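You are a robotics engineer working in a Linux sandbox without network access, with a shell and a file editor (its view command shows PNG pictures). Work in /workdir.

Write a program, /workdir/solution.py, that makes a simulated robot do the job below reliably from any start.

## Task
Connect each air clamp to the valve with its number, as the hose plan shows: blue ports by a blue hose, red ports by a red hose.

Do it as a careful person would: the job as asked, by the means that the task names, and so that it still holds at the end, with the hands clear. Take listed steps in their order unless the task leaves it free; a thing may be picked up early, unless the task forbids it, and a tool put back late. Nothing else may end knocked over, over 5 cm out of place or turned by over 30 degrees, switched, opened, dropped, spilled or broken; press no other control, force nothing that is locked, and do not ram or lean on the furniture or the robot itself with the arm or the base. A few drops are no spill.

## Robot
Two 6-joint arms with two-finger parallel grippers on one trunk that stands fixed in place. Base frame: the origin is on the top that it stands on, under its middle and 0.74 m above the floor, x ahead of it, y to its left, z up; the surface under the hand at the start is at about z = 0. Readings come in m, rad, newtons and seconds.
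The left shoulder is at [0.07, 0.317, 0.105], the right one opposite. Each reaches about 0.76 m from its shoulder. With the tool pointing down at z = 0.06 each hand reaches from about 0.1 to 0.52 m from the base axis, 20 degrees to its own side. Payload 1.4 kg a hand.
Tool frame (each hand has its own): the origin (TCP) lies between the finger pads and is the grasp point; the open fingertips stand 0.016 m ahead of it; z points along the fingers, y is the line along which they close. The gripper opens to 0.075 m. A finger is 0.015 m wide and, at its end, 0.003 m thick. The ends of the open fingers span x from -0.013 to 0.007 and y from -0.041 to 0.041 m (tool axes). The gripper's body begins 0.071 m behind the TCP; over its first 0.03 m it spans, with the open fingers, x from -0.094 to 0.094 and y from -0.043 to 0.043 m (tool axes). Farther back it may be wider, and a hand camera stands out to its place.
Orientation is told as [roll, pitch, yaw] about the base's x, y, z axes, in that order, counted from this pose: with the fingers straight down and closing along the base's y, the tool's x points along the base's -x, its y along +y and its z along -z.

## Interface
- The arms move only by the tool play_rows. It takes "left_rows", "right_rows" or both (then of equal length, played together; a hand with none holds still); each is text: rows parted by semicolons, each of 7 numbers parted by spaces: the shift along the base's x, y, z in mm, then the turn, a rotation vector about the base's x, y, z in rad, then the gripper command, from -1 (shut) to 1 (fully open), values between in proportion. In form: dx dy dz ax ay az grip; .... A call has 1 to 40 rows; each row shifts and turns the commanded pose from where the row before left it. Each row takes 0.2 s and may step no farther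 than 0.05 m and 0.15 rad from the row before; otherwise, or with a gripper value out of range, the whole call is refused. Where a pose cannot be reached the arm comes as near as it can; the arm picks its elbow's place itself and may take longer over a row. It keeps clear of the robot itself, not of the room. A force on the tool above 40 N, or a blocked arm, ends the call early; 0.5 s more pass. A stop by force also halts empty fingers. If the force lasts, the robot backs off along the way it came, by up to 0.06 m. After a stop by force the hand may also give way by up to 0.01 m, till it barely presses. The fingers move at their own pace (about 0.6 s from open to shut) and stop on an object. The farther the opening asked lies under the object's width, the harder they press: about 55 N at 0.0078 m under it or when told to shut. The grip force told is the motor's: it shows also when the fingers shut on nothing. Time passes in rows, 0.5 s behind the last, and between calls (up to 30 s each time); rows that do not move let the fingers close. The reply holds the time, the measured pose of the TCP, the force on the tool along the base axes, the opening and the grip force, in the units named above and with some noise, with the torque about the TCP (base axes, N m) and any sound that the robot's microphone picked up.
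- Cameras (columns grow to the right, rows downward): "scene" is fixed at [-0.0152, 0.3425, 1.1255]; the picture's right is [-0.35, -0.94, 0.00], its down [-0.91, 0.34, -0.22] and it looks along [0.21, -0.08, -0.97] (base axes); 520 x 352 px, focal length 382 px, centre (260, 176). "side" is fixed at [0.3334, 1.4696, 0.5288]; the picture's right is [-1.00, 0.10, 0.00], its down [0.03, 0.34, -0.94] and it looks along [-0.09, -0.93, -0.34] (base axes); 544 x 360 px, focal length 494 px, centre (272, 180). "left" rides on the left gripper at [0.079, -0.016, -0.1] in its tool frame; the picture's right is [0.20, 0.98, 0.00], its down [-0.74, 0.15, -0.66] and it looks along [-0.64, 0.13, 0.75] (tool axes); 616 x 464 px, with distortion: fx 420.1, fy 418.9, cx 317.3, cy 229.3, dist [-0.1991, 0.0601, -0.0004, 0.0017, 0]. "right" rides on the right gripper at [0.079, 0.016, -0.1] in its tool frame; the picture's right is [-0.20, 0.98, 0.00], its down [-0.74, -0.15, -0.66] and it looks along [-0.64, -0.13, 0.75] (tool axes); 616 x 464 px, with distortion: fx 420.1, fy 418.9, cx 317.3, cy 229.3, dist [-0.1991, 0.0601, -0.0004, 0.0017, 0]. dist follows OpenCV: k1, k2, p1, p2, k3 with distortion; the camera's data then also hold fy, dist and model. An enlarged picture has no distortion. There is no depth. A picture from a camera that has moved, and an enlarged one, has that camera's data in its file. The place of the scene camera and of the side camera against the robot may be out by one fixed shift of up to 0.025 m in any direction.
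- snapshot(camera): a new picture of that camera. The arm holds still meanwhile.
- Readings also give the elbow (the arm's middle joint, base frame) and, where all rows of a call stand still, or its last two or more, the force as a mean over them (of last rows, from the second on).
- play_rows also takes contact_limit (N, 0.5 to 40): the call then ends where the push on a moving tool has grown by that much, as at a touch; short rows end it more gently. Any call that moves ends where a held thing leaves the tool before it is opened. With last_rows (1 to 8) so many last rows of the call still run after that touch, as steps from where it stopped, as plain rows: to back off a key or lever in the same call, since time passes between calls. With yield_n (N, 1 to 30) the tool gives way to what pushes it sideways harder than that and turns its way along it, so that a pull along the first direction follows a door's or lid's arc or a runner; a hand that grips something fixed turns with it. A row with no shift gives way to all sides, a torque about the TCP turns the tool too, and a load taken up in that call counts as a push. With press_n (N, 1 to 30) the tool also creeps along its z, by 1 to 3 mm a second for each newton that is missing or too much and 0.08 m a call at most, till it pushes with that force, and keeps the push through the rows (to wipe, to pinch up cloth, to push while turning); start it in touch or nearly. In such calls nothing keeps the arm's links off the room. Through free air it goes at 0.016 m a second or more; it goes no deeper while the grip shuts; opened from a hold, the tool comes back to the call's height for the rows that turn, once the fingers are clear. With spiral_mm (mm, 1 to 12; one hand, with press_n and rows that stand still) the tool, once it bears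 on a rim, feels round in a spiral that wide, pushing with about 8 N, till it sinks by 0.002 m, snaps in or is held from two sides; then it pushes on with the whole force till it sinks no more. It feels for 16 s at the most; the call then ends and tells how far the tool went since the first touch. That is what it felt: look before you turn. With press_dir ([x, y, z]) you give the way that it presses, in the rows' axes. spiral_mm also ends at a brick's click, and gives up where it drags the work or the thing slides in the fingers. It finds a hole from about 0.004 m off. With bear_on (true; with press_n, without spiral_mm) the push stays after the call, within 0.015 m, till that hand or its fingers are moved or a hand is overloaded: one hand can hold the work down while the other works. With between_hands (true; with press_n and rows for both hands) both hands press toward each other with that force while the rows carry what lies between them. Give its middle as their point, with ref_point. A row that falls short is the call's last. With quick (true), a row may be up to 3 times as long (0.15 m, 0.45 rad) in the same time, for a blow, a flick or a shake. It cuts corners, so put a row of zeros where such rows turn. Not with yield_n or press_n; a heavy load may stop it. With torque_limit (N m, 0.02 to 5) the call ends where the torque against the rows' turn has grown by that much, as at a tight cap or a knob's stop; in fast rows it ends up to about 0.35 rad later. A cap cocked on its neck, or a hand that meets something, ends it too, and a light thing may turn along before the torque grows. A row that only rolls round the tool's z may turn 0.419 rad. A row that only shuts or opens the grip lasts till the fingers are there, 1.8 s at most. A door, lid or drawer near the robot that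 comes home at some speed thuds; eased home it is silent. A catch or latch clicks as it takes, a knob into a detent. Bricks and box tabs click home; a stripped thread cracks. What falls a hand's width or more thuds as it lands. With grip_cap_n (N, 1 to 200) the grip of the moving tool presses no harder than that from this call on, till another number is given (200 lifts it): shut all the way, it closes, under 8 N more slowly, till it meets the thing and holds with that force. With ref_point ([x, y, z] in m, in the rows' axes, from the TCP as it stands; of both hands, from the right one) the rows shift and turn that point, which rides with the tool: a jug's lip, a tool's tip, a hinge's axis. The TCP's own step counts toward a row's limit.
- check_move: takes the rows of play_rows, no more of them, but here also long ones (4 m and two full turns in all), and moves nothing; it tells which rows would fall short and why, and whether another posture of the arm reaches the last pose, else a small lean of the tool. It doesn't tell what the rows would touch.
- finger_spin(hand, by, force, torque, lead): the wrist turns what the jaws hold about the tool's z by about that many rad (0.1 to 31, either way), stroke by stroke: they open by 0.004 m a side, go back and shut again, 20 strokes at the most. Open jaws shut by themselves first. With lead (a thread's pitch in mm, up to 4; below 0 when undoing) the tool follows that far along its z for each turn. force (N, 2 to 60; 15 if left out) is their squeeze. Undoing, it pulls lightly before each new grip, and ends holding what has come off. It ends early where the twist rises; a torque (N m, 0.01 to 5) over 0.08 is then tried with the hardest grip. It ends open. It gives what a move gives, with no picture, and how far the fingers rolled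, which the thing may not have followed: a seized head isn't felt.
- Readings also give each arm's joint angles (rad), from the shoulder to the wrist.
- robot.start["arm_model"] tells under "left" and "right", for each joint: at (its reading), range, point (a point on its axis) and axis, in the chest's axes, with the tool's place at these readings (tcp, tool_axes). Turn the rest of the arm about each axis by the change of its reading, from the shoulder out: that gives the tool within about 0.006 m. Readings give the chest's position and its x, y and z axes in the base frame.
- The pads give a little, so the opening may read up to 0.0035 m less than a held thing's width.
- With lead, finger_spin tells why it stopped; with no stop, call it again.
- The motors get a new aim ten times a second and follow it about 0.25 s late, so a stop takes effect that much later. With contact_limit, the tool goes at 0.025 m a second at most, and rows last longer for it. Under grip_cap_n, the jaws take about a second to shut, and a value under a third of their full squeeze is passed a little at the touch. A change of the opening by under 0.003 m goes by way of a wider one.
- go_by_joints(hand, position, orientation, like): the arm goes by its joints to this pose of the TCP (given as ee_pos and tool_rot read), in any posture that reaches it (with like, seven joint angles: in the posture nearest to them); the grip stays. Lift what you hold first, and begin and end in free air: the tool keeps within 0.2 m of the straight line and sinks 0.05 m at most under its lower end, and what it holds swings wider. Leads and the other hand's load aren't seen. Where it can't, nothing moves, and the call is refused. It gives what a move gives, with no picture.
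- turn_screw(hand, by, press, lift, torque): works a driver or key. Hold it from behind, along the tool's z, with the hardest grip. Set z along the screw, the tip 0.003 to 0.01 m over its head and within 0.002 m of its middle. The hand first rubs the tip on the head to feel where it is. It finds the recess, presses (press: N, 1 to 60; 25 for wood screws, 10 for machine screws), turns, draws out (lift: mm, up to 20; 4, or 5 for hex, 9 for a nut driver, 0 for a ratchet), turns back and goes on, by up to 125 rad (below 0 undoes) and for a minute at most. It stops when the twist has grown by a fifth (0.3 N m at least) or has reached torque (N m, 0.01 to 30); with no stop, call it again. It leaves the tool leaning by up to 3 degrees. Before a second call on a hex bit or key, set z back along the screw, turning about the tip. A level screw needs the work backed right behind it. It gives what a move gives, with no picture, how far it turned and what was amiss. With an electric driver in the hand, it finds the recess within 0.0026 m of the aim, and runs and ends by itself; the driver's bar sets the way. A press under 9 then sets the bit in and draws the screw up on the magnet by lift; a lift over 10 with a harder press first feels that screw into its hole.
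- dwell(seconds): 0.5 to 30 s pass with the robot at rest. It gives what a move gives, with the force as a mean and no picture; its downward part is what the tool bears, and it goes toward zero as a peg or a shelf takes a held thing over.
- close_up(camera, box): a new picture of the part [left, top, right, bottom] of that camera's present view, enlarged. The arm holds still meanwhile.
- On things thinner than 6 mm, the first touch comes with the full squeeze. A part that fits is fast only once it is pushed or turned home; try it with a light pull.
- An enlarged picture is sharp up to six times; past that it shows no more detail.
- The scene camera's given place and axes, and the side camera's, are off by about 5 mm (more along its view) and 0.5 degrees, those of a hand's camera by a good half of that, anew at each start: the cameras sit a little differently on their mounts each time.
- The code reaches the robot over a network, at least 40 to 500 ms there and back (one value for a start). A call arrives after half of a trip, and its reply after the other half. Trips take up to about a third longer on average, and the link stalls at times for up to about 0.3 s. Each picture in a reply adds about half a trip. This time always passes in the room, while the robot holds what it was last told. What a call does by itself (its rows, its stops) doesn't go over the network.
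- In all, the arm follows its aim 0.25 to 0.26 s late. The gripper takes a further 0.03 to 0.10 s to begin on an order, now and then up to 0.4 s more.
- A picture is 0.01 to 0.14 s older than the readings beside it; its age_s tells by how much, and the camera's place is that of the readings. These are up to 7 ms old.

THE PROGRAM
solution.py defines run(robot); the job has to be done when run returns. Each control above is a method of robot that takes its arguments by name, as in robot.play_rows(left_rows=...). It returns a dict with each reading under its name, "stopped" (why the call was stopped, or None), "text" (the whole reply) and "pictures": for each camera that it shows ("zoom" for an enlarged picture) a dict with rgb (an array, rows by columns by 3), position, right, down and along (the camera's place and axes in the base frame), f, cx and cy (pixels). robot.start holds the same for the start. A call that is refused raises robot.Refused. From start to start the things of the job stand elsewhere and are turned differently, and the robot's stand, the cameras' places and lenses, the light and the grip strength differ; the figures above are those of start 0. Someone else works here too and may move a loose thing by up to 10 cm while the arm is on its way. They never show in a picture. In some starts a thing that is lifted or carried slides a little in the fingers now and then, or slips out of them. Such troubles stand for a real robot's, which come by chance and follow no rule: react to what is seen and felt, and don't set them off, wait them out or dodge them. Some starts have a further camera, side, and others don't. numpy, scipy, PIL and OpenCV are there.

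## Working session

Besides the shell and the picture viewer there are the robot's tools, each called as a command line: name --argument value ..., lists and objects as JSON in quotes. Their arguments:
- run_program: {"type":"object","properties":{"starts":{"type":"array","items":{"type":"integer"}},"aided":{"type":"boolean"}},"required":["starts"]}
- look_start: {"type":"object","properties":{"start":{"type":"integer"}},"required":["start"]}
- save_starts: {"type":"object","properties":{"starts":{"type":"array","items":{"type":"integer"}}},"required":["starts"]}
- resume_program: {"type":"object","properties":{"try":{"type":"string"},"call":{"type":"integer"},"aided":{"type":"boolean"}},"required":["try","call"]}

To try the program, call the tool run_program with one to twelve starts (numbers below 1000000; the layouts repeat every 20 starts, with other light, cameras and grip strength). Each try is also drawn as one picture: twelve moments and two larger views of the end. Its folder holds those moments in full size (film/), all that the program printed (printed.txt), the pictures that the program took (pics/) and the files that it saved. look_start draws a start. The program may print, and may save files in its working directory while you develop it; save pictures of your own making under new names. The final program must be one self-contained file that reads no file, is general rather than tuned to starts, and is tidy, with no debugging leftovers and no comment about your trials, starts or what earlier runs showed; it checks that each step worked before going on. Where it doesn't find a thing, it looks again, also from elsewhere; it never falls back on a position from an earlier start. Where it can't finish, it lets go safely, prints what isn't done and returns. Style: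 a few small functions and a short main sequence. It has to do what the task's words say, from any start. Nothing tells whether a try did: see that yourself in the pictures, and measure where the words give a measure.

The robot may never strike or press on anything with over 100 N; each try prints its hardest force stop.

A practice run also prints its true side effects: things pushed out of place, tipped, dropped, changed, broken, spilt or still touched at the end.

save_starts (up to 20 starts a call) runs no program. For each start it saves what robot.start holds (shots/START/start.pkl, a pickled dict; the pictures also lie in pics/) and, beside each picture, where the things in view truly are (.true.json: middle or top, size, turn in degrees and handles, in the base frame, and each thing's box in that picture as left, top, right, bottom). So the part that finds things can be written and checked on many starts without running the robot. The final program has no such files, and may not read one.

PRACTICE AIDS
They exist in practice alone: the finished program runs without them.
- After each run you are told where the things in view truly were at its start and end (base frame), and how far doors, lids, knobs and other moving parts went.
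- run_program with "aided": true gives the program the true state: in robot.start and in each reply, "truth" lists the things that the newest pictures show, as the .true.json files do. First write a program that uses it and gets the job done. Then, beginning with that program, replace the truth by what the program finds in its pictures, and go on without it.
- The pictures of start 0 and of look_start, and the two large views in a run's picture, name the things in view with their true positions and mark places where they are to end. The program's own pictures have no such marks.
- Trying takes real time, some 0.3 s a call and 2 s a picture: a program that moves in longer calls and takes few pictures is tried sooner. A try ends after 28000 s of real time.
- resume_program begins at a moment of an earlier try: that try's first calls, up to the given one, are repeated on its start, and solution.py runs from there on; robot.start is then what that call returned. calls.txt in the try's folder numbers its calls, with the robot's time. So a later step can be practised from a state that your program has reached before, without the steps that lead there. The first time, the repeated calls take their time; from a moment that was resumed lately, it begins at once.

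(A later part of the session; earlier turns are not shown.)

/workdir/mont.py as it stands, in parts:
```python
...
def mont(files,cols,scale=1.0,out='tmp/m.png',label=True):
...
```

```bash
cd /workdir && cat src/b_calib.py src/c_plugs.py
```

```text
def tint(rgb, colour):
    """How blue, red or brassy the pixels are."""
    r, g, b = np.moveaxis(rgb, -1, 0)
    if colour == "blue":
        return (b - np.maximum(r, 0.9 * g)) / (b + 12)
    if colour == "red":
        return (r - np.maximum(g, b)) / (r + 12) - 0.1
    return np.minimum((g - b) / (g + 12), 1.3 * (g / (r + 1) - 0.45))


def find_rings(view, middle, half, colour, step=0.0005):
    """The coloured rings round the ports in a square of the picture, the clearest first."""
    rgb, places = view.patch(middle, half + 0.016, step)
    slope = np.gradient(cv2.GaussianBlur(tint(rgb, colour), (0, 0), 0.0005 / step), step * 1000)
    size = np.hypot(*slope)
    offset = np.mgrid[-0.016:0.016 + step / 2:step, -0.016:0.016 + step / 2:step]
    radius = np.hypot(*offset) + 1e-9
    rims = np.exp(-((radius - 0.0057) / 0.0008) ** 2) - np.exp(-((radius - 0.0115) / 0.0008) ** 2)
    score = sum(cv2.filter2D(s * size / (size ** 2 + 0.04 ** 2), -1, rims * o / radius / np.abs(rims).sum())
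                for s, o in zip(slope, offset))
    peaks = np.argwhere(((score == ndimage.maximum_filter(score, 21)) & (score > 0.3))[1:-1, 1:-1]) + 1
    found = []
    for j, i in sorted(peaks, key=lambda peak: -score[tuple(peak)]):
        a, b, c = np.array([score[j, i - 1:i + 2], score[j - 1:j + 2, i], np.full(3, 0)]).T
        found.append((places[j, i] + step / 2 * (a - c) / np.minimum(a - 2 * b + c, -1e-9), score[j, i]))
    return found


def clear_rings(view, middle):
    return [(colour, place) for colour in ("blue", "red")
            for place, score in find_rings(view, middle, 0.22, colour) if score > 0.5]


def match_rings(rings, shift=np.zeros(3), angle=0.0):
    """The ports that the rings belong to, if the fixture lies shifted and turned like this."""
    T = turn(UP, angle)
    return [(port, place) for (_, _, colour), port in PORTS.items() for seen, place in rings
            if seen == colour and np.linalg.norm(T @ port + shift - place) < 0.022]


def fit_errors(arm):
    """Fits the arm's errors to all the rings and fingertips that it has seen."""
    def misfit(errors):
        parts = [errors[:6] / 0.03, errors[6:9] / 0.006, errors[9:12] / 0.004, errors[14:15] / 0.005]
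        parts += [(arm.view(arm.camera, q, errors).project(ports) - pixels).ravel() for q, ports, pixels in arm.rings]
        if arm.tips is not None:
            parts.append(3 * (View(arm.camera, *arm.lens(errors)).project(FINGERTIPS) - arm.tips).ravel())
        return np.concatenate(parts)
    arm.errors = least_squares(misfit, arm.errors, loss="soft_l1", x_scale=0.01).x
    dev.log("errors", np.degrees(arm.errors[:9]), arm.errors[9:] * 1000, "rms", np.std(misfit(arm.errors)[13:]), [len(r[1]) for r in arm.rings])  #D


def learn(arm, view, matches):
    if len(matches) >= 3:
        ports, places = map(np.array, zip(*matches))
        arm.rings.append((arm.q, ports, view.project(places)))


def find_fixture(arm):
    """Looks round in front of the arm till it sees the pattern of the sixteen rings."""
    shoulder = arm.chain.point[0] * [1, 1, 0]
    for reach, bearing in ((0.3, -10), (0.3, -35), (0.3, 15), (0.42, -10), (0.35, -60), (0.35, 40)):
        middle = shoulder + turn(UP, bearing * DEG) @ [reach, 0, TOP]
        view = arm.look_at(middle, 0.38, np.pi + bearing * DEG, -20 * DEG)
        rings, guesses = clear_rings(view, middle), []
        for blue, red in ((a, b) for first, a in rings for second, b in rings if (first, second) == ("blue", "red")):
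            for kind, n, colour in PORTS:
                if colour == "blue" and abs(np.linalg.norm(red - blue) - 0.033) < 0.006:
                    angle = wrap(azimuth(red - blue) - azimuth(PORTS[kind, n, "red"] - PORTS[kind, n, "blue"]))
                    shift = blue - turn(UP, angle) @ PORTS[kind, n, "blue"]
                    guesses.append((match_rings(rings, shift, angle), [*shift, angle]))
        matches, place = max(guesses, key=lambda guess: len(guess[0]), default=([], None))
        if len(matches) >= 9:
            arm.errors[12:] = place
            learn(arm, view, matches)
            return view
    raise Failed("the fixture was not found")


def find_fingertips(arm, pictures):
    """The pixels of the open fingertips: they are what stays dark in all the pictures."""
    view, tips = View(dict(arm.camera, rgb=np.max(pictures, 0)), *arm.mount), []
    for tip in FINGERTIPS:
        rgb, places = view.patch(tip, 0.012, 0.0001, Y, unit(np.cross(Y, view.eye - tip)))
        grey = rgb.max(2)
        parts = ndimage.label(grey < np.percentile(grey, [5, 80]).mean())[0]
        finger = parts == np.bincount(parts[-1], parts[-1] > 0).argmax()
        top = np.argmax(finger.sum(1) >= 12)
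        tips.append(view.project(places[top][finger[top + 10]].mean(0)))
    return np.array(tips)


def calibrate(arm):
    """Finds the fixture, the arm's errors and the camera's colour cast."""
    view = find_fixture(arm)
    pictures = [arm.camera["rgb"], view.rgb]
    for x, y, heading, lean in ((-0.03, 0.12, 270, 15), (-0.02, 0.1, 225, -20), (0.1, 0, 180, -20),
                                (-0.02, -0.1, 135, -20), (-0.03, -0.12, 90, 15)):
        fit_errors(arm)
        view = arm.look_at(np.array([x, y, TOP]), 0.25, heading * DEG, lean * DEG)
        learn(arm, view, match_rings(clear_rings(view, TOP * UP)))
        pictures.append(view.rgb)
    arm.tips = find_fingertips(arm, pictures)
    fit_errors(arm)
    brightest = np.max(pictures, 0).max(2)
    grey = np.mean(pictures, 0)[brightest < np.percentile(brightest, 20)].mean(0)
    arm.gain = (grey[1] / grey * [1.06, 1, 0.92]).astype(np.float32)
    dev.log("gain", arm.gain, grey)  #D


def spot_plugs(view, middle, half, colour):
    """Rough places of the plugs in a square of the picture: a coloured sleeve with a brass nut beside it."""
    rgb, places = view.patch(middle, half, 0.0005)
    rgb, plugs = cv2.GaussianBlur(rgb, (0, 0), 1), []

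    def thick(mask, size):
        return cv2.morphologyEx(mask.astype(np.uint8), cv2.MORPH_OPEN, cv2.getStructuringElement(cv2.MORPH_ELLIPSE, (size, size)))
    brass = places[thick(tint(rgb, "brass") > 0.36, 5) > 0]
    parts, count = ndimage.label(thick(tint(rgb, colour) > 0.22, 17))
    for label in range(1, count + 1):
        sleeve = places[parts == label]
        centre = sleeve.mean(0)
        nut = brass[np.linalg.norm(brass - centre, axis=1) < 0.019]
        if 450 < len(sleeve) < 3000 and len(nut) > 100 and np.linalg.norm(nut.mean(0) - centre) > 0.007:
            plugs.append(Plug(colour, centre, unit(nut.mean(0) - centre)))
    return plugs


def edges(*groups):
    """Joins groups of edge points, each given as points, tangents, outward ways, material and visibility."""
    arrays = [np.broadcast_arrays(points, unit(tangents), unit(outward), material, shown)
              for points, tangents, outward, material, shown in groups]
    return [np.concatenate([group[i][group[4][..., 0]] for group in arrays]) for i in range(4)]


def ring_outline(eye):
    rim = turn(UP, np.arange(0, 360, 9) * DEG) @ X
    return edges((0.0115 * rim, np.cross(UP, rim), rim, PAINT, True), (0.0057 * rim, np.cross(UP, rim), -rim, PAINT, True))


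def plug_outline(eye, flanks=True):
    """A plug's edges as seen from eye, in its own axes (z to the tip)."""
    front, nut_end, steps = unit(eye * [1, 1, 0]), SLEEVE + NUT, np.linspace(-1, 1, 8)[:, None]
    sides, rim = np.cross(UP, [front, -front])[:, None], turn(UP, np.linspace(-1, 1, 13)) @ front
    faces = turn(UP, np.arange(6) * 60 * DEG)[:, None] @ X
    across, seen, ahead = np.cross(UP, faces), dot(faces, eye)[..., None] > 0.866 * NUT_R, eye[2] > nut_end
    hexagon, corners = NUT_R * (0.866 * faces + 0.4 * steps[::2] * across), NUT_R * (0.866 * faces - 0.5 * across)
    aside = np.abs(hexagon @ sides[0].T)
    return edges(
        (SLEEVE_R * (sides + 0.05 * front) + 0.008 * steps * UP, UP, sides, PAINT, flanks),
        (SLEEVE_R * rim + SLEEVE * UP, np.cross(UP, rim), UP, PAINT, not ahead),
        (0.0062 * rim * np.sign(eye[2] + SLEEVE) - SLEEVE * UP, np.cross(UP, rim), -UP, PAINT, True),
        (hexagon + SLEEVE * UP, across, UP, PAINT, seen & ahead & (aside < 0.9 * SLEEVE_R)),
        (hexagon + nut_end * UP, across, UP, BRASS, (seen != ahead) & (seen | (aside > 0.004))),
        (corners + (SLEEVE + NUT / 2 + 0.0025 * steps) * UP, UP, corners, BRASS, seen != np.roll(seen, 1, 0)))


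def held_outline(eye):
    return plug_outline(eye, flanks=False)


def find_edges(view, colour, points, tangents, outward, brassy, reach):
    """For each point of an outline, the nearest end of its colour in the picture: pixels, normals and whether there is one."""
    pixels = view.project(points)
    normals = unit(view.project(points + 1e-4 * tangents) - pixels)[:, ::-1] * [1, -1]
    normals *= np.sign(dot(normals, view.project(points + 1e-4 * outward) - pixels))[:, None]
    steps = np.arange(-reach - 4, reach + 4.1, 0.5)
    rgb = view.colours(pixels[:, None] + steps[:, None] * normals[:, None])
    inside = np.where(brassy[:, :1], (tint(rgb, "brass") - 0.28) / 0.1, (tint(rgb, colour) - 0.08) / 0.12).clip(0, 1)
    ending, contrast = inside[:, :-16] - inside[:, 16:], np.linalg.norm(rgb[:, 6:-10] - rgb[:, 10:-6], axis=-1)
    steps, merit = steps[8:-8], np.clip(2 * ending - 0.6, 0, 1) * np.sqrt(contrast + 1)
    rows, best = np.arange(len(points)), (merit / (1 + (steps / reach) ** 2)).argmax(1).clip(1, len(steps) - 2)
    a, b, c = (contrast[rows, best + k] for k in (-1, 0, 1))
    offsets = steps[best] + 0.25 * ((a - c) / np.minimum(a - 2 * b + c, -1e-6)).clip(-1, 1)
    return pixels + offsets[:, None] * normals, normals, merit[rows, best] > 0


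def align(view, colour, outline, centre, axes, prior):
    """Slides an outline onto the picture's edges. Gives the share of it that the picture bears out, its centre and its axes."""
    per_mm = view.focal[0] / np.linalg.norm(centre - view.eye) / 1000
    nudges = 0.01 * np.eye(7, 6, -1)
    for reach in (6, 4, 2.5, 1.5, 1, 0.6, 0.5):
        points, tangents, outward, material = outline((view.eye - centre) @ axes)
        seen, normals, found = find_edges(view, colour, centre + points @ axes.T, tangents @ axes.T, outward @ axes.T,
                                          material, max(2, round(reach * per_mm)))
        for _ in range(4):
            c, A = centre + nudges[:, :3] / 1000, turn(nudges[:, 3:], DEG) @ axes
            gaps = dot(view.project(c[:, None] + points @ A.transpose(0, 2, 1)) - seen, normals) / max(0.15 * reach * per_mm, 0.5)
            strain = prior(c, A[:, :, 2])
            misfit = np.c_[gaps * np.sqrt(found / (1 + gaps[0] ** 2)), strain, nudges / 10]
            change = np.linalg.lstsq((misfit[1:] - misfit[0]).T / 0.01, -misfit[0], rcond=None)[0]
            centre, axes = centre + change[:3] / 1000, turn(change[3:], DEG) @ axes
    dev.S["edges"] = seen[found]  #D
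    return ((found / (1 + (gaps[0] / 1.5) ** 2)).sum() - 0.5 * (strain[0] ** 2).sum()) / len(points), centre, axes


def fit_plug(view, guesses, outline, prior):
    """The exact pose of a plug, starting from rough ones, and the share of its outline that the picture bears out."""
    fits = []
    for colour, centre, axis in guesses:
        across = unit(np.cross(axis, view.eye - centre))
        fits += [align(view, colour, outline, centre, np.c_[across, np.cross(axis, across), axis] @ turn(UP, roll * DEG), prior)
                 for roll in (0, 15, 30, 45)]
    support, centre, axes = max(fits, key=lambda fit: fit[0])
    dev.drawfit(view, centre, axes, outline, support)  #D
    return Plug(colour, centre, axes[:, 2]), support


def fit_ring(view, key):
    """The exact place of a port, and the share of its ring that is in sight."""
    port = PORTS[key]
    rings = find_rings(view, port, 0.01, key[2]) or [(port, 0)]
    support, centre, axes = align(view, key[2], ring_outline, rings[0][0], np.eye(3),
                                  lambda c, a: np.c_[(c - port) / [0.005, 0.005, 0.002], a[:, :2] / 0.005])
    dev.drawfit(view, centre, axes, ring_outline, support, "ring")  #D
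    return centre, support
```

```bash
cd /workdir && cat src/d_steps.py src/z_main.py dev.py lg.sh
```

```text
def ball(centre, radius):
    return centre + radius * np.r_[np.eye(3), -np.eye(3)]


def swivel(held):
    """The angle of a held plug against the fingers: positive with its tip on the camera's side."""
    return np.arctan2(held.axis[0], held.axis[2])


def loose_plugs(arm, view, middle, half, colour):
    """The plugs of this colour in the picture that stand in no port."""
    plugs = []
    for plug in spot_plugs(view, middle, half, colour):
        seated = [PORTS[key] + 0.016 * UP for key in arm.filled]
        if all(np.linalg.norm(view.along_ray(plug.centre, place[2]) - place) > 0.012 for place in seated):
            ray = np.array([view.along_ray(plug.centre, z) for z in np.arange(0.07, 0.006, -0.001)])
            plugs.append(plug._replace(centre=ray[np.argmax(ray[:, 2] < height(ray) + NUT_R + 0.0005)]))
    return plugs


def survey(arm, side, colour):
    """The loose plugs of this colour on one side of the fixture."""
    plugs, expected = [], 4 - sum(tone == colour and side * (2.5 - n) > 0 for _, n, tone in arm.filled)
    for x, y in LOOKOUTS:
        middle = np.array([x, side * y, 0])
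        view = arm.look_at(middle, 0.33)
        found = loose_plugs(arm, view, middle, 0.2, colour)
        dev.save("survey", view.rgb)  #D
        plugs += [plug for plug in found if side * plug.centre[1] > -0.1
                  and all(np.linalg.norm(plug.centre - other.centre) > 0.02 for other in plugs)]
        if len(plugs) >= expected:
            break
    dev.log("survey", expected, [((p.centre * 1000).round().tolist(), round(np.degrees(azimuth(p.axis)))) for p in plugs])  #D
    return plugs


def grasp_pose(arm, plug, way=1):
    """A pose that takes the plug by its sleeve, with its tip on the camera's side (way 1) or away from it (-1)."""
    angle, roll = DEG * np.mgrid[60:131:5, -40:41:5].reshape(2, -1, 1)
    under = turn(plug.axis, roll[:, 0]) @ unit(plug.axis * plug.axis[2] - UP)
    x, z = np.sin(angle) * way * plug.axis - np.cos(angle) * under, np.cos(angle) * way * plug.axis + np.sin(angle) * under
    R = np.stack([x, np.cross(z, x), z], -1)
    return arm.choose(plug.centre - R @ PAD, R, (np.abs(angle - 70 * DEG) + 3 * np.abs(roll))[:, 0])


def measure_lying(arm, plug):
    """Looks closely at a plug that lies in view."""
    view = arm.look(ball(plug.centre, 0.045))
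    near = loose_plugs(arm, view, plug.centre, 0.04, plug.colour)
    if not near:
        raise Failed("the plug is not where it was")
    guess = min(near, key=lambda p: np.linalg.norm(p.centre - plug.centre))
    dev.dump("lying", (view.picture, view.eye, view.axes, guess, dev.S["truth"], arm.errors))  #D
    plug, support = fit_plug(view, [guess], plug_outline, lambda c, a: np.c_[(c - guess.centre) / [0.01, 0.01, 0.003], a[:, 2] / 0.05])
    dev.log("lying", plug.centre * 1000, plug.axis, support, dev.truth(arm, plug))  #D
    return plug


def measure_held(arm, held, angles, points=np.zeros((0, 3))):
    """The pose of the plug between the fingers, in tool axes, and a picture that also shows the points."""
    p, R = arm.pose()
    view = arm.look(np.r_[ball(p + R @ (held.centre + 0.005 * X), 0.03), points])
    dev.dump("held", (view.picture, *arm.lens(), held, dev.S["truth"], arm.errors, arm.pose()))  #D
    guesses = [held._replace(axis=axis) for axis in turn(Y, np.array(angles) * DEG) @ UP]
    held, support = fit_plug(View(view.picture, *arm.lens()), guesses, held_outline,
                             lambda c, a: np.c_[(c - held.centre * [1, 0, 1]) / [0.005, 0.001, 0.005], a[:, 1] / 0.02])
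    dev.log("held", held.centre * 1000, "phi", np.degrees(swivel(held)), "out", np.degrees(held.axis[1]), "support", support, dev.truth(arm, held, True))  #D
    return held, view


def pick(arm, plug, way):
    """Takes a lying plug by its sleeve and lifts it. Gives its pose in the fingers."""
    p, R = grasp_pose(arm, plug, way)
    arm.opening = 0.04
    arm.travel(p + 0.04 * UP, R)
    plug = measure_lying(arm, plug)
    pose = grasp_pose(arm, plug, way)
    if pose is None:
        raise Failed("the plug is out of reach")
    p, R = pose
    arm.opening = 0.026
    arm.move(p + 0.015 * UP, R, step=0.015)
    arm.move(p - 0.008 * UP, R, contact_limit=6)
    dev.log("touch", (arm.pose()[0] - p) * 1000, arm.pose()[0][2] * 1000)  #D
    arm.grip(0, grip_cap_n=25)
    if not 0.011 < arm.width < 0.0165:
        raise Failed("the fingers did not close on the plug")
    arm.holding = arm.width
    arm.shift(0.04 * UP, step=0.02)
    held = Plug(plug.colour, PAD, plug.axis @ R)
    return measure_held(arm, held, [swivel(held) / DEG])[0]


def turn_upright(arm, held, key):
    """Sets the plug's tip against a wall of the fixture and swivels it between the loosened fingers."""
    kind, n, _ = key
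    out = np.sign(2.5 - n) * Y
    wall = 0.105 * X + VALVE_WALL * out if kind == "valve" and n in (1, 4) else PORTS["clamp", n, "red"] * X + CLAMP_WALL * out
    pivot = held.centre - 0.002 * held.axis
    angles, R = np.linspace(swivel(held), UPRIGHT, 7), attitude(azimuth(-out), np.linspace(-20, -6, 7) * DEG)
    tips = wall + 0.003 * out + np.linspace(0.027, 0.034, 7)[:, None] * UP
    p = tips - (R @ (pivot + (TIP - 0.001) * turn(Y, angles) @ UP)[..., None])[..., 0]
    arm.travel(p[0] + 0.012 * out, R[0], level=0.11)
    arm.move(p[0] - 0.007 * out, R[0], step=0.006)
    arm.grip(0, grip_cap_n=4)
    arm.follow(arm.joints(p - np.linspace(0.004, 0.003, 7)[:, None] * out, R)[0][1:], step=0.004)
    dev.log("pivot", (arm.pose()[0] - p[-1]) * 1000)  #D
    dev.side(arm)  #D
    arm.grip(0, grip_cap_n=200)
    arm.move(p[-1] + 0.04 * out + 0.03 * UP, R[-1], step=0.02)
    return measure_held(arm, held._replace(centre=pivot), np.arange(10, swivel(held) / DEG + 10, 20))[0]


def port_pose(arm, held, key, tried):
    """The pose that stands the plug on its port, turned so that the camera has a free view of it."""
    port, headings = PORTS[key], np.arange(0, 360, 5) * DEG
    R, toward = attitude(headings, -swivel(held)), turn(UP, headings) @ X
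    cost = np.abs(wrap(headings - np.pi)) + sum(2 * np.exp(-(wrap(headings - heading) / 0.4) ** 2) for heading in tried)
    for other in arm.filled:
        ahead, aside = toward @ (PORTS[other] - port), np.abs(np.cross(UP, toward) @ (PORTS[other] - port))
        cost += 3 * ((ahead > 0) & (ahead < 0.08) & (aside < 0.02)) + 3 * ((abs(ahead) < 0.016) & (aside < 0.04))
    return arm.choose(port - R @ (held.centre + TIP * held.axis), R, cost)


def insert(arm, held, key):
    """Pushes the held plug into its port till it clicks, and lets go."""
    p, R = port_pose(arm, held, key, [])
    arm.travel(p + 0.014 * UP, R, level=0.16)
    held, view = measure_held(arm, held, [swivel(held) / DEG], ball(PORTS[key], 0.02))
    dev.dump("port", (view.picture, view.eye, view.axes, held, dev.S["truth"], arm.errors, arm.pose(), key))  #D
    port, sight = fit_ring(view, key)
    dev.log("ring", key, (port - PORTS[key]) * 1000, sight)  #D
    R = attitude(azimuth(R[:, 0]), -swivel(held))
    p = port - R @ (held.centre + TIP * held.axis)
    arm.move(p + 0.005 * UP, R)
    arm.move(p + 0.003 * UP, R)
    dev.log("above", (arm.pose()[0] - p) * 1000)  #D
    reply = arm.play(np.zeros((2, 6)), press_n=25, spiral_mm=5, press_dir=[0, 0, -1])
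    dev.log("pressed", (arm.pose()[0] + arm.pose()[1] @ (held.centre + TIP * held.axis) - port) * 1000, "snap" in reply["text"])  #D
    for _ in range(4):
        if "snap" in reply["text"] or reply["left_force"][2] > 32:
            break
        reply = arm.shift(-0.003 * UP)
    if "snap" not in reply["text"]:
        arm.shift(0.03 * UP, step=0.01)
        raise Failed("the plug did not click in")
    arm.filled.add(key)
    arm.shift(0.003 * UP)
    arm.grip(0.024)
    if dev.S.get("aided"): arm.look(ball(port + 0.02 * UP, 0.03)); dev.log("in", key, dev.truth(arm, held, True))  #D
    arm.shift(0.04 * UP, step=0.02)


def lay_down(arm, held, side):
    """Lays the held plug on the table, pointing a way from which it can be picked up well."""
    way = np.sign(swivel(held))
    headings, leans = DEG * np.mgrid[0:360:10, -30:31:5].reshape(2, -1)
    R = attitude(headings, leans)
    place = np.array([np.clip(arm.pose()[0][0], -0.1, 0.1), side * 0.25, NUT_R])
    outward = np.abs(np.cos(headings - azimuth(place - arm.shoulder)))
    p, R = arm.choose(place - R @ held.centre, R, np.abs((R @ held.axis)[:, 2]) + outward + 0.3 * way * side * np.sin(headings))
    arm.travel(p + 0.035 * UP, R)
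    arm.move(p - 0.005 * UP, R, contact_limit=5)
    arm.grip(0.03)
    arm.shift(0.04 * UP)


def spare_pair(plugs, spare):
    """The two plugs that lie side by side most like those of the spare hose."""
    def mismatch(pair):
        a, b = pair
        gap = np.linalg.norm(a.centre - b.centre) - np.linalg.norm(spare[0] - spare[1])
        return abs(gap) + 0.03 * np.linalg.norm(a.axis - b.axis) + 0.1 * np.linalg.norm(a.centre + b.centre - sum(spare))
    return min(combinations(plugs, 2), key=mismatch)


def connect(arm, key, spares):
    kind, n, colour = key
    side, held = np.sign(2.5 - n), None
    try:
        plugs = survey(arm, side, colour)
        if n in (1, 4):
            if len(plugs) < 3:
                raise Failed("not all plugs were found")
            pair = spare_pair(plugs, spares.get((side, colour), [np.array([x, side * 0.25, 0]) for x in (-0.3, -0.26)]))
            spares[side, colour] = [plug.centre for plug in pair]
            plugs = [plug for plug in plugs if all(plug is not other for other in pair)]
        if not plugs:
            raise Failed("no loose plug was found")
        plug = max(plugs, key=lambda plug: plug.centre[0])
        way = 1 if grasp_pose(arm, plug) else -1
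        if not grasp_pose(arm, plug, way):
            raise Failed("the plug is out of reach")
        held = pick(arm, plug, way)
        if way < 0:
            raise Failed("the plug points away from the arm")
        for _ in range(3):
            if swivel(held) > 35 * DEG:
                held = turn_upright(arm, held, key)
        if swivel(held) > 35 * DEG:
            raise Failed("the plug did not turn upright")
        insert(arm, held, key)
    except Failed as reason:
        dev.log("FAILED", key, reason)  #D
        dev.side(arm, True)  #D
        if arm.holding:
            lay_down(arm, held, side)


def run(robot):
    arm, spares = dev.resume(robot, Arm, calibrate)
    for n, colour, kinds in ORDER:
        for kind in kinds:
            for _ in range(3):
                if (kind, n, colour) not in arm.filled:
                    dev.checkpoint(arm, spares, (kind, n, colour))  #D
                    connect(arm, (kind, n, colour), spares)
            if (kind, n, colour) not in arm.filled or len(arm.filled) >= dev.LIMIT:
                print("stopped at", kind, n, colour, len(arm.filled))
                dev.side(arm, True)  #D
                return
"""development logging"""
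import numpy as np, cv2, pickle, os, time
np.set_printoptions(suppress=True,linewidth=200,precision=2)
S=dict(calls=0,t=0,truth=[],n=0)
def fmt(a):
    if isinstance(a,np.ndarray): return np.array2string(a,precision=2 if np.abs(a).max()<10 else 1,separator=' ')
    if isinstance(a,float): return '%.2f'%a
    return str(a)
def log(*a):
    with open('log.txt','a') as f: f.write('%4d %6.1f '%(S['calls'],S['t'])+' '.join(fmt(x) for x in a)+'\n')
def seen(arm,reply):
    S['calls']+=1; S['t']=reply.get('time',S['t'])
    if 'left_ee_pos' in reply: arm.note(reply)
    S['truth']=reply.get('truth',[])
def played(arm,rows,options,r):
    S['calls']+=1; S['t']=r['time']; p,R=arm.pose()
    extra=[l for l in r['text'].split('\n') if not l.startswith(('time','left_','right_','chest','left joints'))]
    hd=np.degrees(np.arctan2(-R[0,1],R[1,1])); hd=(180+hd)%360
    log('   .',len(rows),'p',p*1000,'h%.0f b%.0f'%(hd,np.degrees(np.arcsin(R[2,0]))),'F',r['left_force'],'w%.1f g%.0f'%(arm.width*1000,r['left_grip_force']),options or '',r['stopped'] or '',' | '.join(extra))
def save(name,im):
    os.makedirs('dbg',exist_ok=True); cv2.imwrite('dbg/%04d_%s.jpg'%(S['calls'],name),np.clip(im,0,255).astype(np.uint8)[:,:,::-1])
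def dump(name,obj):
    os.makedirs('dbg',exist_ok=True); pickle.dump(obj,open('dbg/%04d_%s.pkl'%(S['calls'],name),'wb'))
def state(arm):
    pickle.dump({k:v for k,v in arm.__dict__.items() if k!='robot'},open('state.pkl','wb'))
def drawfit(view,c,A,outline,support,name='fit'):
    im=np.clip(view.rgb*1.3,0,255).astype(np.uint8).copy()
    for p in view.project(c+outline((view.eye-c)@A)[0]@A.T): cv2.circle(im,tuple(int(v) for v in p.round()),1,(0,255,0),-1)
    for p in S.get('edges',[]) if S.get('offline') else []: cv2.circle(im,tuple(int(v) for v in p.round()),2,(255,0,255),-1)
    cv2.putText(im,'%d s%.2f'%(S['calls'],support),(5,im.shape[0]-8),0,0.7,(255,255,0),2)
    S['im']=im
    if not S.get('offline'): save(name,im)
def truth(arm,plug,held=False):
    T=[t for t in S['truth'] if 'plug' in t['name']]
    if not T: return ''
    c,a=plug.centre,plug.axis
    if held: p,R=arm.pose(); c,a=p+R@c,R@a
    e=arm.errors; k=np.array([[np.cos(e[15]),-np.sin(e[15]),0],[np.sin(e[15]),np.cos(e[15]),0],[0,0,1]]); w=k@c+e[12:15]
    t=min(T,key=lambda t:np.linalg.norm(t['centre']-w))
    return 'TRUE %s yaw %s tilt %s | true-mine %s mine %s'%(t['centre'],t.get('yaw'),t.get('tilt'),fmt((t['centre']-w-0.0065*(k@a))*1000),'%.0f/%.0f'%(np.degrees(np.arctan2(a[1],a[0])+e[15])-90,np.degrees(np.arccos(-a[2]))))
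def side(arm,wide=False):
    cams=S['cams']
    for name in (('side','scene') if wide else ('side',)):
        if name not in cams: continue
        c=cams[name]; X=(np.array([0,0,0.05]) if wide else arm.pose()[0])+arm.errors[12:15]; d=X-c['position']; z=d@c['along']
        u=np.array([d@c['right']/z*c['f']+c['cx'],d@c['down']/z*c['f']+c['cy']]); h=c['f']*(0.24 if wide else 0.06)/z; H,W=c['rgb'].shape[:2]
        box=[max(0,u[0]-1.5*h),max(0,u[1]-h),min(W,u[0]+1.5*h),min(H,u[1]+h)]
        try: r=arm.robot.close_up(camera=name,box=[int(b) for b in box])
        except Exception as e: continue
        S['calls']+=1; save(name+('W' if wide else ''),r['pictures']['zoom']['rgb'])
LIMIT=int(open('/workdir/limit.txt').read())
def checkpoint(arm,spares,key):
    log('=====',key); os.makedirs('ck',exist_ok=True)
    pickle.dump(({k:v for k,v in arm.__dict__.items() if k!='robot'},spares,{k:S[k] for k in('calls','t','cams')}),open('ck/%04d.pkl'%S['calls'],'wb'))
def resume(robot,Arm,calibrate):
    S['aided']='truth' in robot.start
    if robot.start['time']>1:
        d,spares,s=pickle.load(open('/workdir/'+open('/workdir/resume.txt').read().strip(),'rb')); arm=Arm.__new__(Arm); arm.__dict__.update(d); arm.robot=robot; S.update(s)
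        return arm,spares
    S['cams']=robot.start['pictures']; arm=Arm(robot); calibrate(arm)
    return arm,{}
#!/bin/bash
# lg.sh run : non-move log lines
grep -v '^ *[0-9]* *[0-9.]*    \. ' /workdir/runs/$1/log.txt | grep -v ' errors ' | cut -c1-${2:-200}
```

```bash
cd /workdir && ls runs/018_start0 runs/018_start0/film start0/pics shots shots/1 shots/1/pics; ./lg.sh 018_start0 220; cat start0/pics/000_scene.true.json 2>/dev/null | head -50
```

```text
runs/018_start0:
calls.txt
ck
dbg
film
film.png
log.txt
pics
printed.txt
solution.py

runs/018_start0/film:
00_0s.png
01_24s.png
02_42s.png
03_53s.png
04_70s.png
05_87s.png
06_107s.png
07_145s.png
08_174s.png
09_196s.png
10_242s.png
11_274s.png

shots:
0
1
10
11
12
13
14
15
16
17
18
19
2
3
4
5
6
7
8
9

shots/1:
pics
start.pkl

shots/1/pics:
000_left.json
000_left.png
000_left.true.json
000_right.json
000_right.png
000_right.true.json
000_scene.json
000_scene.png
000_scene.true.json
000_side.json
000_side.png
000_side.true.json

start0/pics:
000_left.json
000_left.png
000_right.json
000_right.png
000_scene.json
000_scene.png
000_side.json
000_side.png
  12   23.6 gain [1.04 1.   1.  ] [40.6 39.6 36.6]
  12   23.6 ===== ('valve', 1, 'red')
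  14   28.8 survey 4 [([-24.0, 252.0, 8.0], -102), ([-63.0, 261.0, 8.0], -105), ([156.0, 294.0, 8.0], -86), ([118.0, 303.0, 8.0], -103)]
  16   35.9 lying [156.6 287.5  12.5] [-0.22 -0.97  0.05] 0.66 TRUE [0.511, 0.532, 0.007] yaw 165.0 tilt 90 | true-mine [-4.39 -1.02 -3.33] mine -193/93
  18   39.1 touch [-0.02 -0.55 -3.97] 19.11
  21   41.9 held [ 1.67 -0.66  7.37] phi 113.85 out -0.25 support 0.76 TRUE [0.514, 0.532, 0.044] yaw 166.0 tilt 90 | true-mine [-2.2   0.84 -3.08] mine -193/91
  25   50.9 pivot [ 0.07 -9.07 -3.43]
  29   53.9 held [ 1.55 -0.5   7.47] phi 114.19 out -0.67 support 0.64 TRUE [0.459, 0.414, 0.088] yaw -153.0 tilt 107 | true-mine [-3.84  2.29 -3.53] mine -179/109
  33   63.0 pivot [-1.12 -7.73 -3.14]
  37   65.8 held [ 1.6  -0.54  7.37] phi 114.05 out -0.68 support 0.65 TRUE [0.462, 0.412, 0.089] yaw -153.0 tilt 107 | true-mine [-3.97  1.95 -3.94] mine -179/108
  41   74.7 pivot [-0.33 -6.39 -3.52]
  45   77.0 held [ 1.44 -1.02  1.32] phi 97.84 out -0.24 support 0.49 TRUE [0.461, 0.413, 0.091] yaw -149.0 tilt 110 | true-mine [-4.53  3.21 -6.56] mine -180/92
  45   77.0 FAILED ('valve', 1, 'red') the plug did not turn upright
  51   84.7 ===== ('valve', 1, 'red')
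  55   90.3 survey 4 [([-21.0, 250.0, 8.0], -100), ([89.0, 257.0, 8.0], -51), ([108.0, 262.0, 8.0], -79), ([-61.0, 260.0, 8.0], -106)]
  57   94.9 lying [107.  258.4   9.1] [ 0.51 -0.86  0.03] 0.82 TRUE [0.466, 0.503, 0.007] yaw -150.0 tilt 90 | true-mine [-4.43 -1.88  0.25] mine -150/91
  59   98.4 touch [ 1.73 -0.98  1.45] 20.40
  62  101.1 held [-2.7  0.5 14.1] phi 64.04 out 0.67 support 0.76 TRUE [0.467, 0.503, 0.043] yaw -150.0 tilt 90 | true-mine [-2.82 -1.84  3.67] mine -150/86
  66  109.1 pivot [ 0.67 -3.75 -1.7 ]
  70  112.0 held [-3.4 -0.2 12.5] phi 3.52 out 0.08 support 0.53 TRUE [0.46, 0.411, 0.084] yaw 119.0 tilt 1 | true-mine [-3.78 -0.72  0.21] mine 20/1
  72  117.1 held [-1.05 -0.55  9.88] phi 1.45 out 0.75 support 0.49 TRUE [0.501, 0.344, 0.089] yaw 25.0 tilt 1 | true-mine [ 0.81 -3.8  -2.45] mine -77/5
  72  117.1 ring ('valve', 1, 'red') [-1.    2.42  1.58] 0.92
  74  119.4 above [-4.7 -1.9 14.9]
  75  136.5 pressed [-2.21  0.24 -9.72] True
  78  138.9 in ('valve', 1, 'red') TRUE [0.5, 0.346, 0.055] yaw 25.0 tilt 2 | true-mine [ 0.14 -4.31 -2.45] mine -68/2
  79  140.0 ===== ('clamp', 1, 'red')
  81  144.9 survey 3 [([154.0, 197.0, 8.0], 146), ([-21.0, 252.0, 8.0], -100), ([-61.0, 257.0, 8.0], -106)]
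  83  151.4 lying [154.  196.7  15.4] [-0.82  0.57 -0.06] 0.34 TRUE [0.502, 0.448, 0.014] yaw -6.0 tilt 58 | true-mine [-6.57 -4.29  1.5 ] mine 55/87
  85  154.4 touch [-1.2  -0.39  4.92] 31.05
  88  157.2 held [10.1 -0.5  5.7] phi 81.25 out -0.81 support 0.62 TRUE [0.501, 0.448, 0.051] yaw -18.0 tilt 57 | true-mine [ 1.58 -8.5  -2.59] mine 56/63
  92  167.8 pivot [ 1.7   7.63 -0.71]
  96  170.7 held [ 4.6  0.4 13.1] phi 54.48 out 0.40 support 0.67 TRUE [0.364, 0.466, 0.081] yaw 90.0 tilt 50 | true-mine [-2.21 -1.81  1.75] mine -181/51
 100  178.0 pivot [-0.02  3.96 -1.41]
 104  180.9 held [ 2.8 -0.2 14.7] phi 35.33 out 2.07 support 0.46 TRUE [0.366, 0.464, 0.084] yaw 90.0 tilt 31 | true-mine [-2.78 -1.09  1.3 ] mine -184/32
 108  188.5 pivot [ 1.77  2.06 -2.36]
 112  191.4 held [ 1.9  0.2 15.3] phi 29.37 out 0.57 support 0.47 TRUE [0.365, 0.464, 0.083] yaw 90.0 tilt 25 | true-mine [-2.85 -1.24  0.61] mine -182/26
 114  195.9 held [ 1.2  0.3 16.3] phi 31.54 out -0.41 support 0.50 TRUE [0.368, 0.408, 0.084] yaw 1.0 tilt 1 | true-mine [-2.6  -3.74  3.37] mine -258/3
 114  195.9 ring ('clamp', 1, 'red') [-1.49  1.07  0.19] 0.92
 116  198.3 above [-0.51  0.13  3.47]
 117  215.8 pressed [ 3.42 -2.73 -1.28] False
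 122  220.7 FAILED ('clamp', 1, 'red') the plug did not click in
 128  230.6 ===== ('clamp', 1, 'red')
 132  235.6 survey 3 [([7.0, 241.0, 8.0], -93), ([-22.0, 251.0, 8.0], -102), ([-61.0, 260.0, 8.0], -106)]
 134  240.3 lying [  4.3 236.8  10.3] [-0.09 -0.99 -0.09] 0.84 TRUE [0.362, 0.482, 0.008] yaw 6.0 tilt 84 | true-mine [-1.72 -0.82  0.78] mine -185/85
 136  243.8 touch [-1.28 -1.58 -1.84] 18.85
 139  246.7 held [-0.15  0.1   8.71] phi 69.17 out 0.04 support 0.83 TRUE [0.363, 0.483, 0.046] yaw 6.0 tilt 83 | true-mine [-1.93 -1.13  0.52] mine -185/83
 143  254.6 pivot [ 0.09 -2.   -0.13]
 147  257.5 held [-1.35 -0.12  8.93] phi 15.45 out 0.87 support 0.54 TRUE [0.366, 0.469, 0.082] yaw 70.0 tilt 14 | true-mine [-2.32 -1.2   0.68] mine -185/11
 149  262.5 held [-4.1  0.8 12.7] phi 18.53 out -0.17 support 0.54 TRUE [0.368, 0.408, 0.082] yaw -19.0 tilt 4 | true-mine [-4.84 -3.73  4.26] mine 87/4
 149  262.5 ring ('clamp', 1, 'red') [-1.7   0.76  0.57] 0.91
 151  264.9 above [-0.17  0.69  3.4 ]
 152  269.8 pressed [  1.1   1.5 -15.9] True
 155  271.7 in ('clamp', 1, 'red') TRUE [0.365, 0.41, 0.055] yaw -18.0 tilt 1 | true-mine [-4.52 -3.55  4.56] mine -70/1
```

View /workdir/start0/pics/000_scene.png

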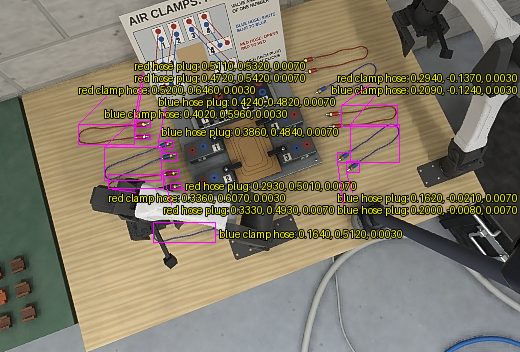

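View /workdir/runs/018_start0/film.png

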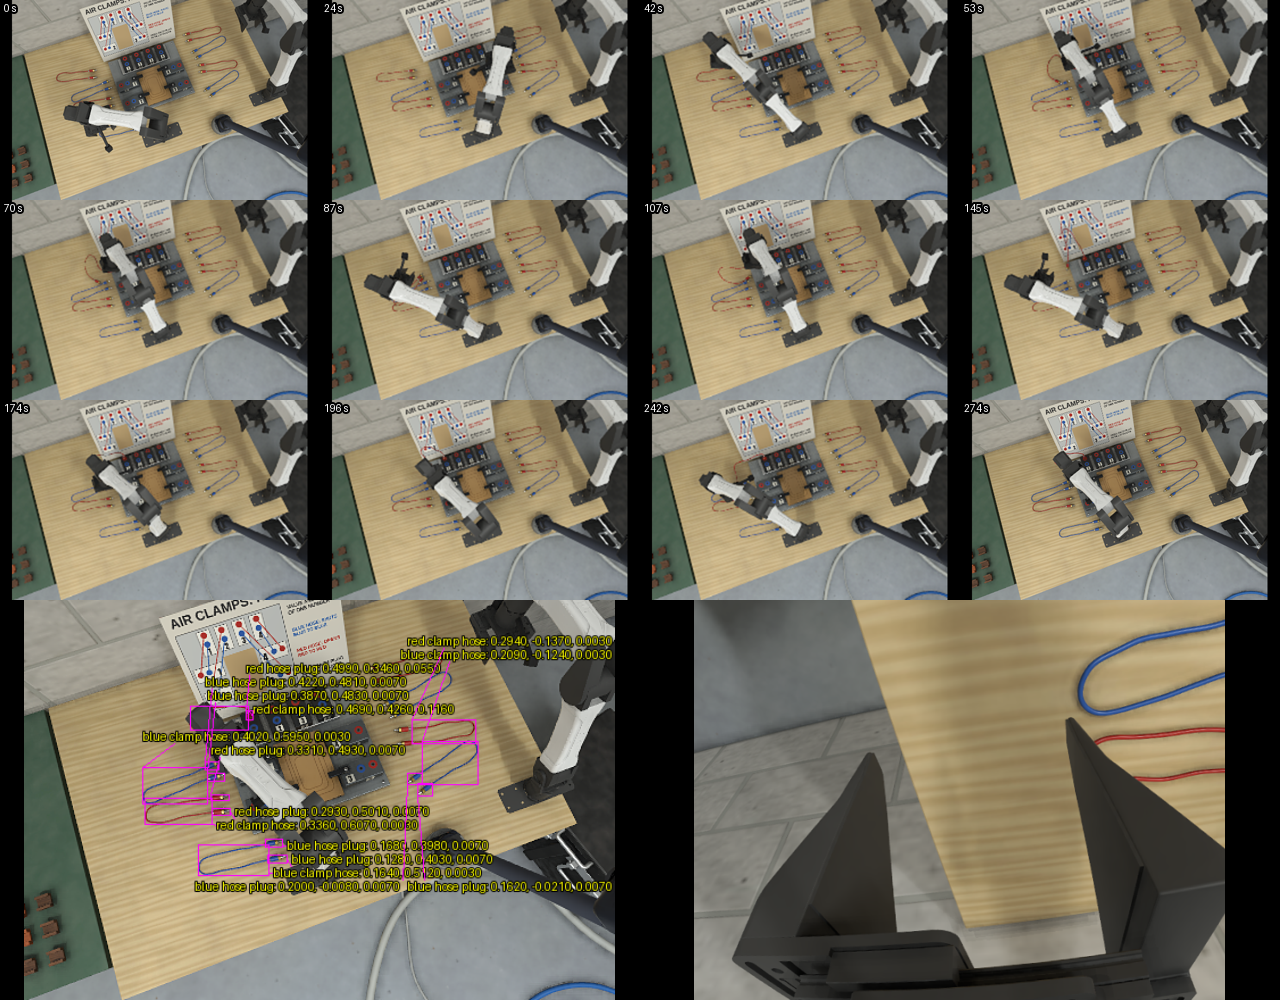

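```bash
cd /workdir && cat mont.py && cat t9.py && python3 - <<'E'
import json
d=json.load(open('shots/1/pics/000_scene.true.json'))
print(type(d)); 
for t in (d if isinstance(d,list) else d.get('things',d)): print(t)
E
ls runs; ls runs/002* | head -30
```

```text
import sys,cv2,numpy as np
def mont(files,cols,scale=1.0,out='tmp/m.png',label=True):
    ims=[]
    for f in files:
        im=cv2.imread(f) if isinstance(f,str) else f
        if im is None: continue
        im=cv2.resize(im,None,fx=scale,fy=scale,interpolation=cv2.INTER_CUBIC if scale>1 else cv2.INTER_AREA)
        if label and isinstance(f,str): cv2.putText(im,f[-28:],(3,14),0,0.45,(0,255,255),1)
        ims.append(im)
    h=max(i.shape[0] for i in ims); w=max(i.shape[1] for i in ims)
    rows=(len(ims)+cols-1)//cols
    M=np.zeros((rows*h,cols*w,3),np.uint8)
    for k,i in enumerate(ims):
        M[k//cols*h:k//cols*h+i.shape[0],k%cols*w:k%cols*w+i.shape[1]]=i
    cv2.imwrite(out,M)
if __name__=='__main__':
    mont(sys.argv[4:],int(sys.argv[2]),float(sys.argv[3]),sys.argv[1])
from prog import *
import pickle,glob,json
for s in range(20):
    st=pickle.load(open(f'shots/{s}/start.pkl','rb'))
    class Rb: start=st
    arm=Arm(Rb); arm.errors[12:14]=0.355,0.25
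    T={tuple(t['centre']):t for f in glob.glob(f'shots/{s}/pics/*.true.json') for t in json.load(open(f))['things'] if 'plug' in t['name']}
    out=[]
    for c,t in sorted(T.items(),key=lambda k:(k[0][1]>0.25,k[0][0])):
        a=turn(UP,(t['yaw']+90)*DEG)@X; c=np.array(c)-arm.errors[12:15]-0.0065*a
        angle,roll=DEG*np.mgrid[60:136:5,-40:41:5].reshape(2,-1,1)
        under=turn(a,roll[:,0])@-UP; x,z=np.sin(angle)*a-np.cos(angle)*under,np.cos(angle)*a+np.sin(angle)*under
        R=np.stack([x,np.cross(z,x),z],-1); r=arm.choose(c-R@PAD,R,(np.abs(angle-70*DEG)+3*np.abs(roll))[:,0])
        out.append('--' if r is None else '%d/%d'%(round(np.degrees(np.arctan2(a@r[1][:,0],a@r[1][:,2]))),round(np.degrees(np.arcsin(r[1][2,1])))))
    print(s,' '.join(out))
<class 'dict'>
{'name': 'blue clamp hose', 'centre': [0.193, 0.622, 0.003], 'corners': [[0.192, 0.528, 0.007], [0.223, 0.694, 0.002], [0.196, 0.704, 0.002], [0.153, 0.537, 0.007]], 'top_z': 0.007, 'box': [312, 105, 356, 127]}
{'name': 'blue hose plug', 'centre': [0.148, 0.516, 0.007], 'size': [0.015, 0.013, 0.047], 'yaw': 167.0, 'tilt': 90, 'foot_top_z': [-0.003, 0.017], 'box': [300, 117, 312, 123]}
{'name': 'blue hose plug', 'centre': [0.187, 0.507, 0.007], 'size': [0.015, 0.013, 0.047], 'yaw': 167.0, 'tilt': 90, 'foot_top_z': [-0.003, 0.017], 'box': [304, 126, 316, 132]}
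{'name': 'red clamp hose', 'centre': [0.38, 0.618, 0.004], 'corners': [[0.352, 0.528, 0.007], [0.431, 0.673, 0.002], [0.409, 0.691, 0.003], [0.313, 0.551, 0.007]], 'top_z': 0.007, 'box': [340, 146, 387, 162]}
{'name': 'red hose plug', 'centre': [0.303, 0.532, 0.007], 'size': [0.015, 0.013, 0.047], 'yaw': 153.0, 'tilt': 90, 'foot_top_z': [-0.003, 0.017], 'box': [328, 147, 340, 152]}
{'name': 'red hose plug', 'centre': [0.34, 0.51, 0.007], 'size': [0.015, 0.013, 0.047], 'yaw': 147.0, 'tilt': 90, 'foot_top_z': [-0.003, 0.017], 'box': [329, 159, 342, 163]}
{'name': 'blue clamp hose', 'centre': [0.392, 0.64, 0.005], 'corners': [[0.389, 0.545, 0.007], [0.427, 0.555, 0.007], [0.391, 0.719, 0.005], [0.363, 0.716, 0.002]], 'top_z': 0.008, 'box': [351, 137, 389, 173]}
{'name': 'blue hose plug', 'centre': [0.393, 0.524, 0.007], 'size': [0.015, 0.013, 0.047], 'yaw': -171.0, 'tilt': 89, 'foot_top_z': [-0.004, 0.017], 'box': [342, 165, 352, 175]}
{'name': 'blue hose plug', 'centre': [0.432, 0.534, 0.007], 'size': [0.015, 0.013, 0.047], 'yaw': -168.0, 'tilt': 90, 'foot_top_z': [-0.003, 0.017], 'box': [351, 172, 360, 182]}
{'name': 'red clamp hose', 'centre': [0.51, 0.636, 0.003], 'corners': [[0.528, 0.545, 0.007], [0.527, 0.71, 0.002], [0.499, 0.715, 0.002], [0.488, 0.546, 0.007]], 'top_z': 0.007, 'box': [369, 165, 410, 197]}
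{'name': 'red hose plug', 'centre': [0.487, 0.524, 0.007], 'size': [0.015, 0.013, 0.047], 'yaw': 178.0, 'tilt': 90, 'foot_top_z': [-0.003, 0.017], 'box': [358, 187, 369, 195]}
{'name': 'red hose plug', 'centre': [0.527, 0.523, 0.007], 'size': [0.015, 0.013, 0.047], 'yaw': 178.0, 'tilt': 90, 'foot_top_z': [-0.003, 0.017], 'box': [364, 197, 376, 204]}
{'name': 'blue clamp hose', 'centre': [0.182, 0.022, 0.003], 'corners': [[0.215, -0.045, 0.002], [0.242, -0.027, 0.002], [0.142, 0.106, 0.007], [0.11, 0.082, 0.007]], 'top_z': 0.007, 'box': [186, 173, 213, 220]}
{'name': 'blue hose plug', 'centre': [0.097, 0.099, 0.007], 'size': [0.015, 0.013, 0.047], 'yaw': 38.0, 'tilt': 90, 'foot_top_z': [-0.003, 0.017], 'box': [202, 161, 208, 173]}
{'name': 'blue hose plug', 'centre': [0.129, 0.123, 0.007], 'size': [0.015, 0.013, 0.047], 'yaw': 38.0, 'tilt': 90, 'foot_top_z': [-0.003, 0.017], 'box': [212, 164, 218, 176]}
{'name': 'red clamp hose', 'centre': [0.336, -0.107, 0.003], 'corners': [[0.343, -0.186, 0.002], [0.37, -0.181, 0.002], [0.332, -0.013, 0.007], [0.294, -0.023, 0.007]], 'top_z': 0.007, 'box': [169, 231, 212, 277]}
002_start0
003_start0
004_start0
005_start0
006_start0
007_start0
008_start0
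009_start0
009_start1
009_start12
009_start9
010_start0
011_start0
012_start0
012_start3
012_start6
013_start0
013_start8
014_start8
015_start0
015_start8
016_start1
016_start12
016_start3
016_start5
017_start0
017_start8
018_start0
018_start15
calls.txt
film
film.png
pics
printed.txt
solution.py
```

```bash
cd /workdir && cat > t10.py <<'E'
import pickle,numpy as np,cv2
from mont import mont
ims=[]
for s in range(20):
    st=pickle.load(open(f'shots/{s}/start.pkl','rb')); c=st['pictures']['scene']
    gx,gy=np.meshgrid(np.arange(0.66,0.20,-0.00125),np.arange(0.46,0.04,-0.00125),indexing='ij')
    z=np.where(gx>0.54,(gx-0.54)*1.3+0.03,0.04)
    d=np.stack([gx,gy,z],-1)-c['position']; zz=d@c['along']
    u=np.stack([d@c['right']/zz*c['f']+c['cx'],d@c['down']/zz*c['f']+c['cy']],-1).astype(np.float32)
    im=cv2.remap(np.ascontiguousarray(c['rgb']),u,None,cv2.INTER_CUBIC)[:,:,::-1].copy(); cv2.putText(im,str(s),(3,20),0,0.7,(0,255,255),2); ims.append(im)
mont(ims,5,1.0,'tmp/m.png')
E
python3 t10.py
```

```text
(no output)
```

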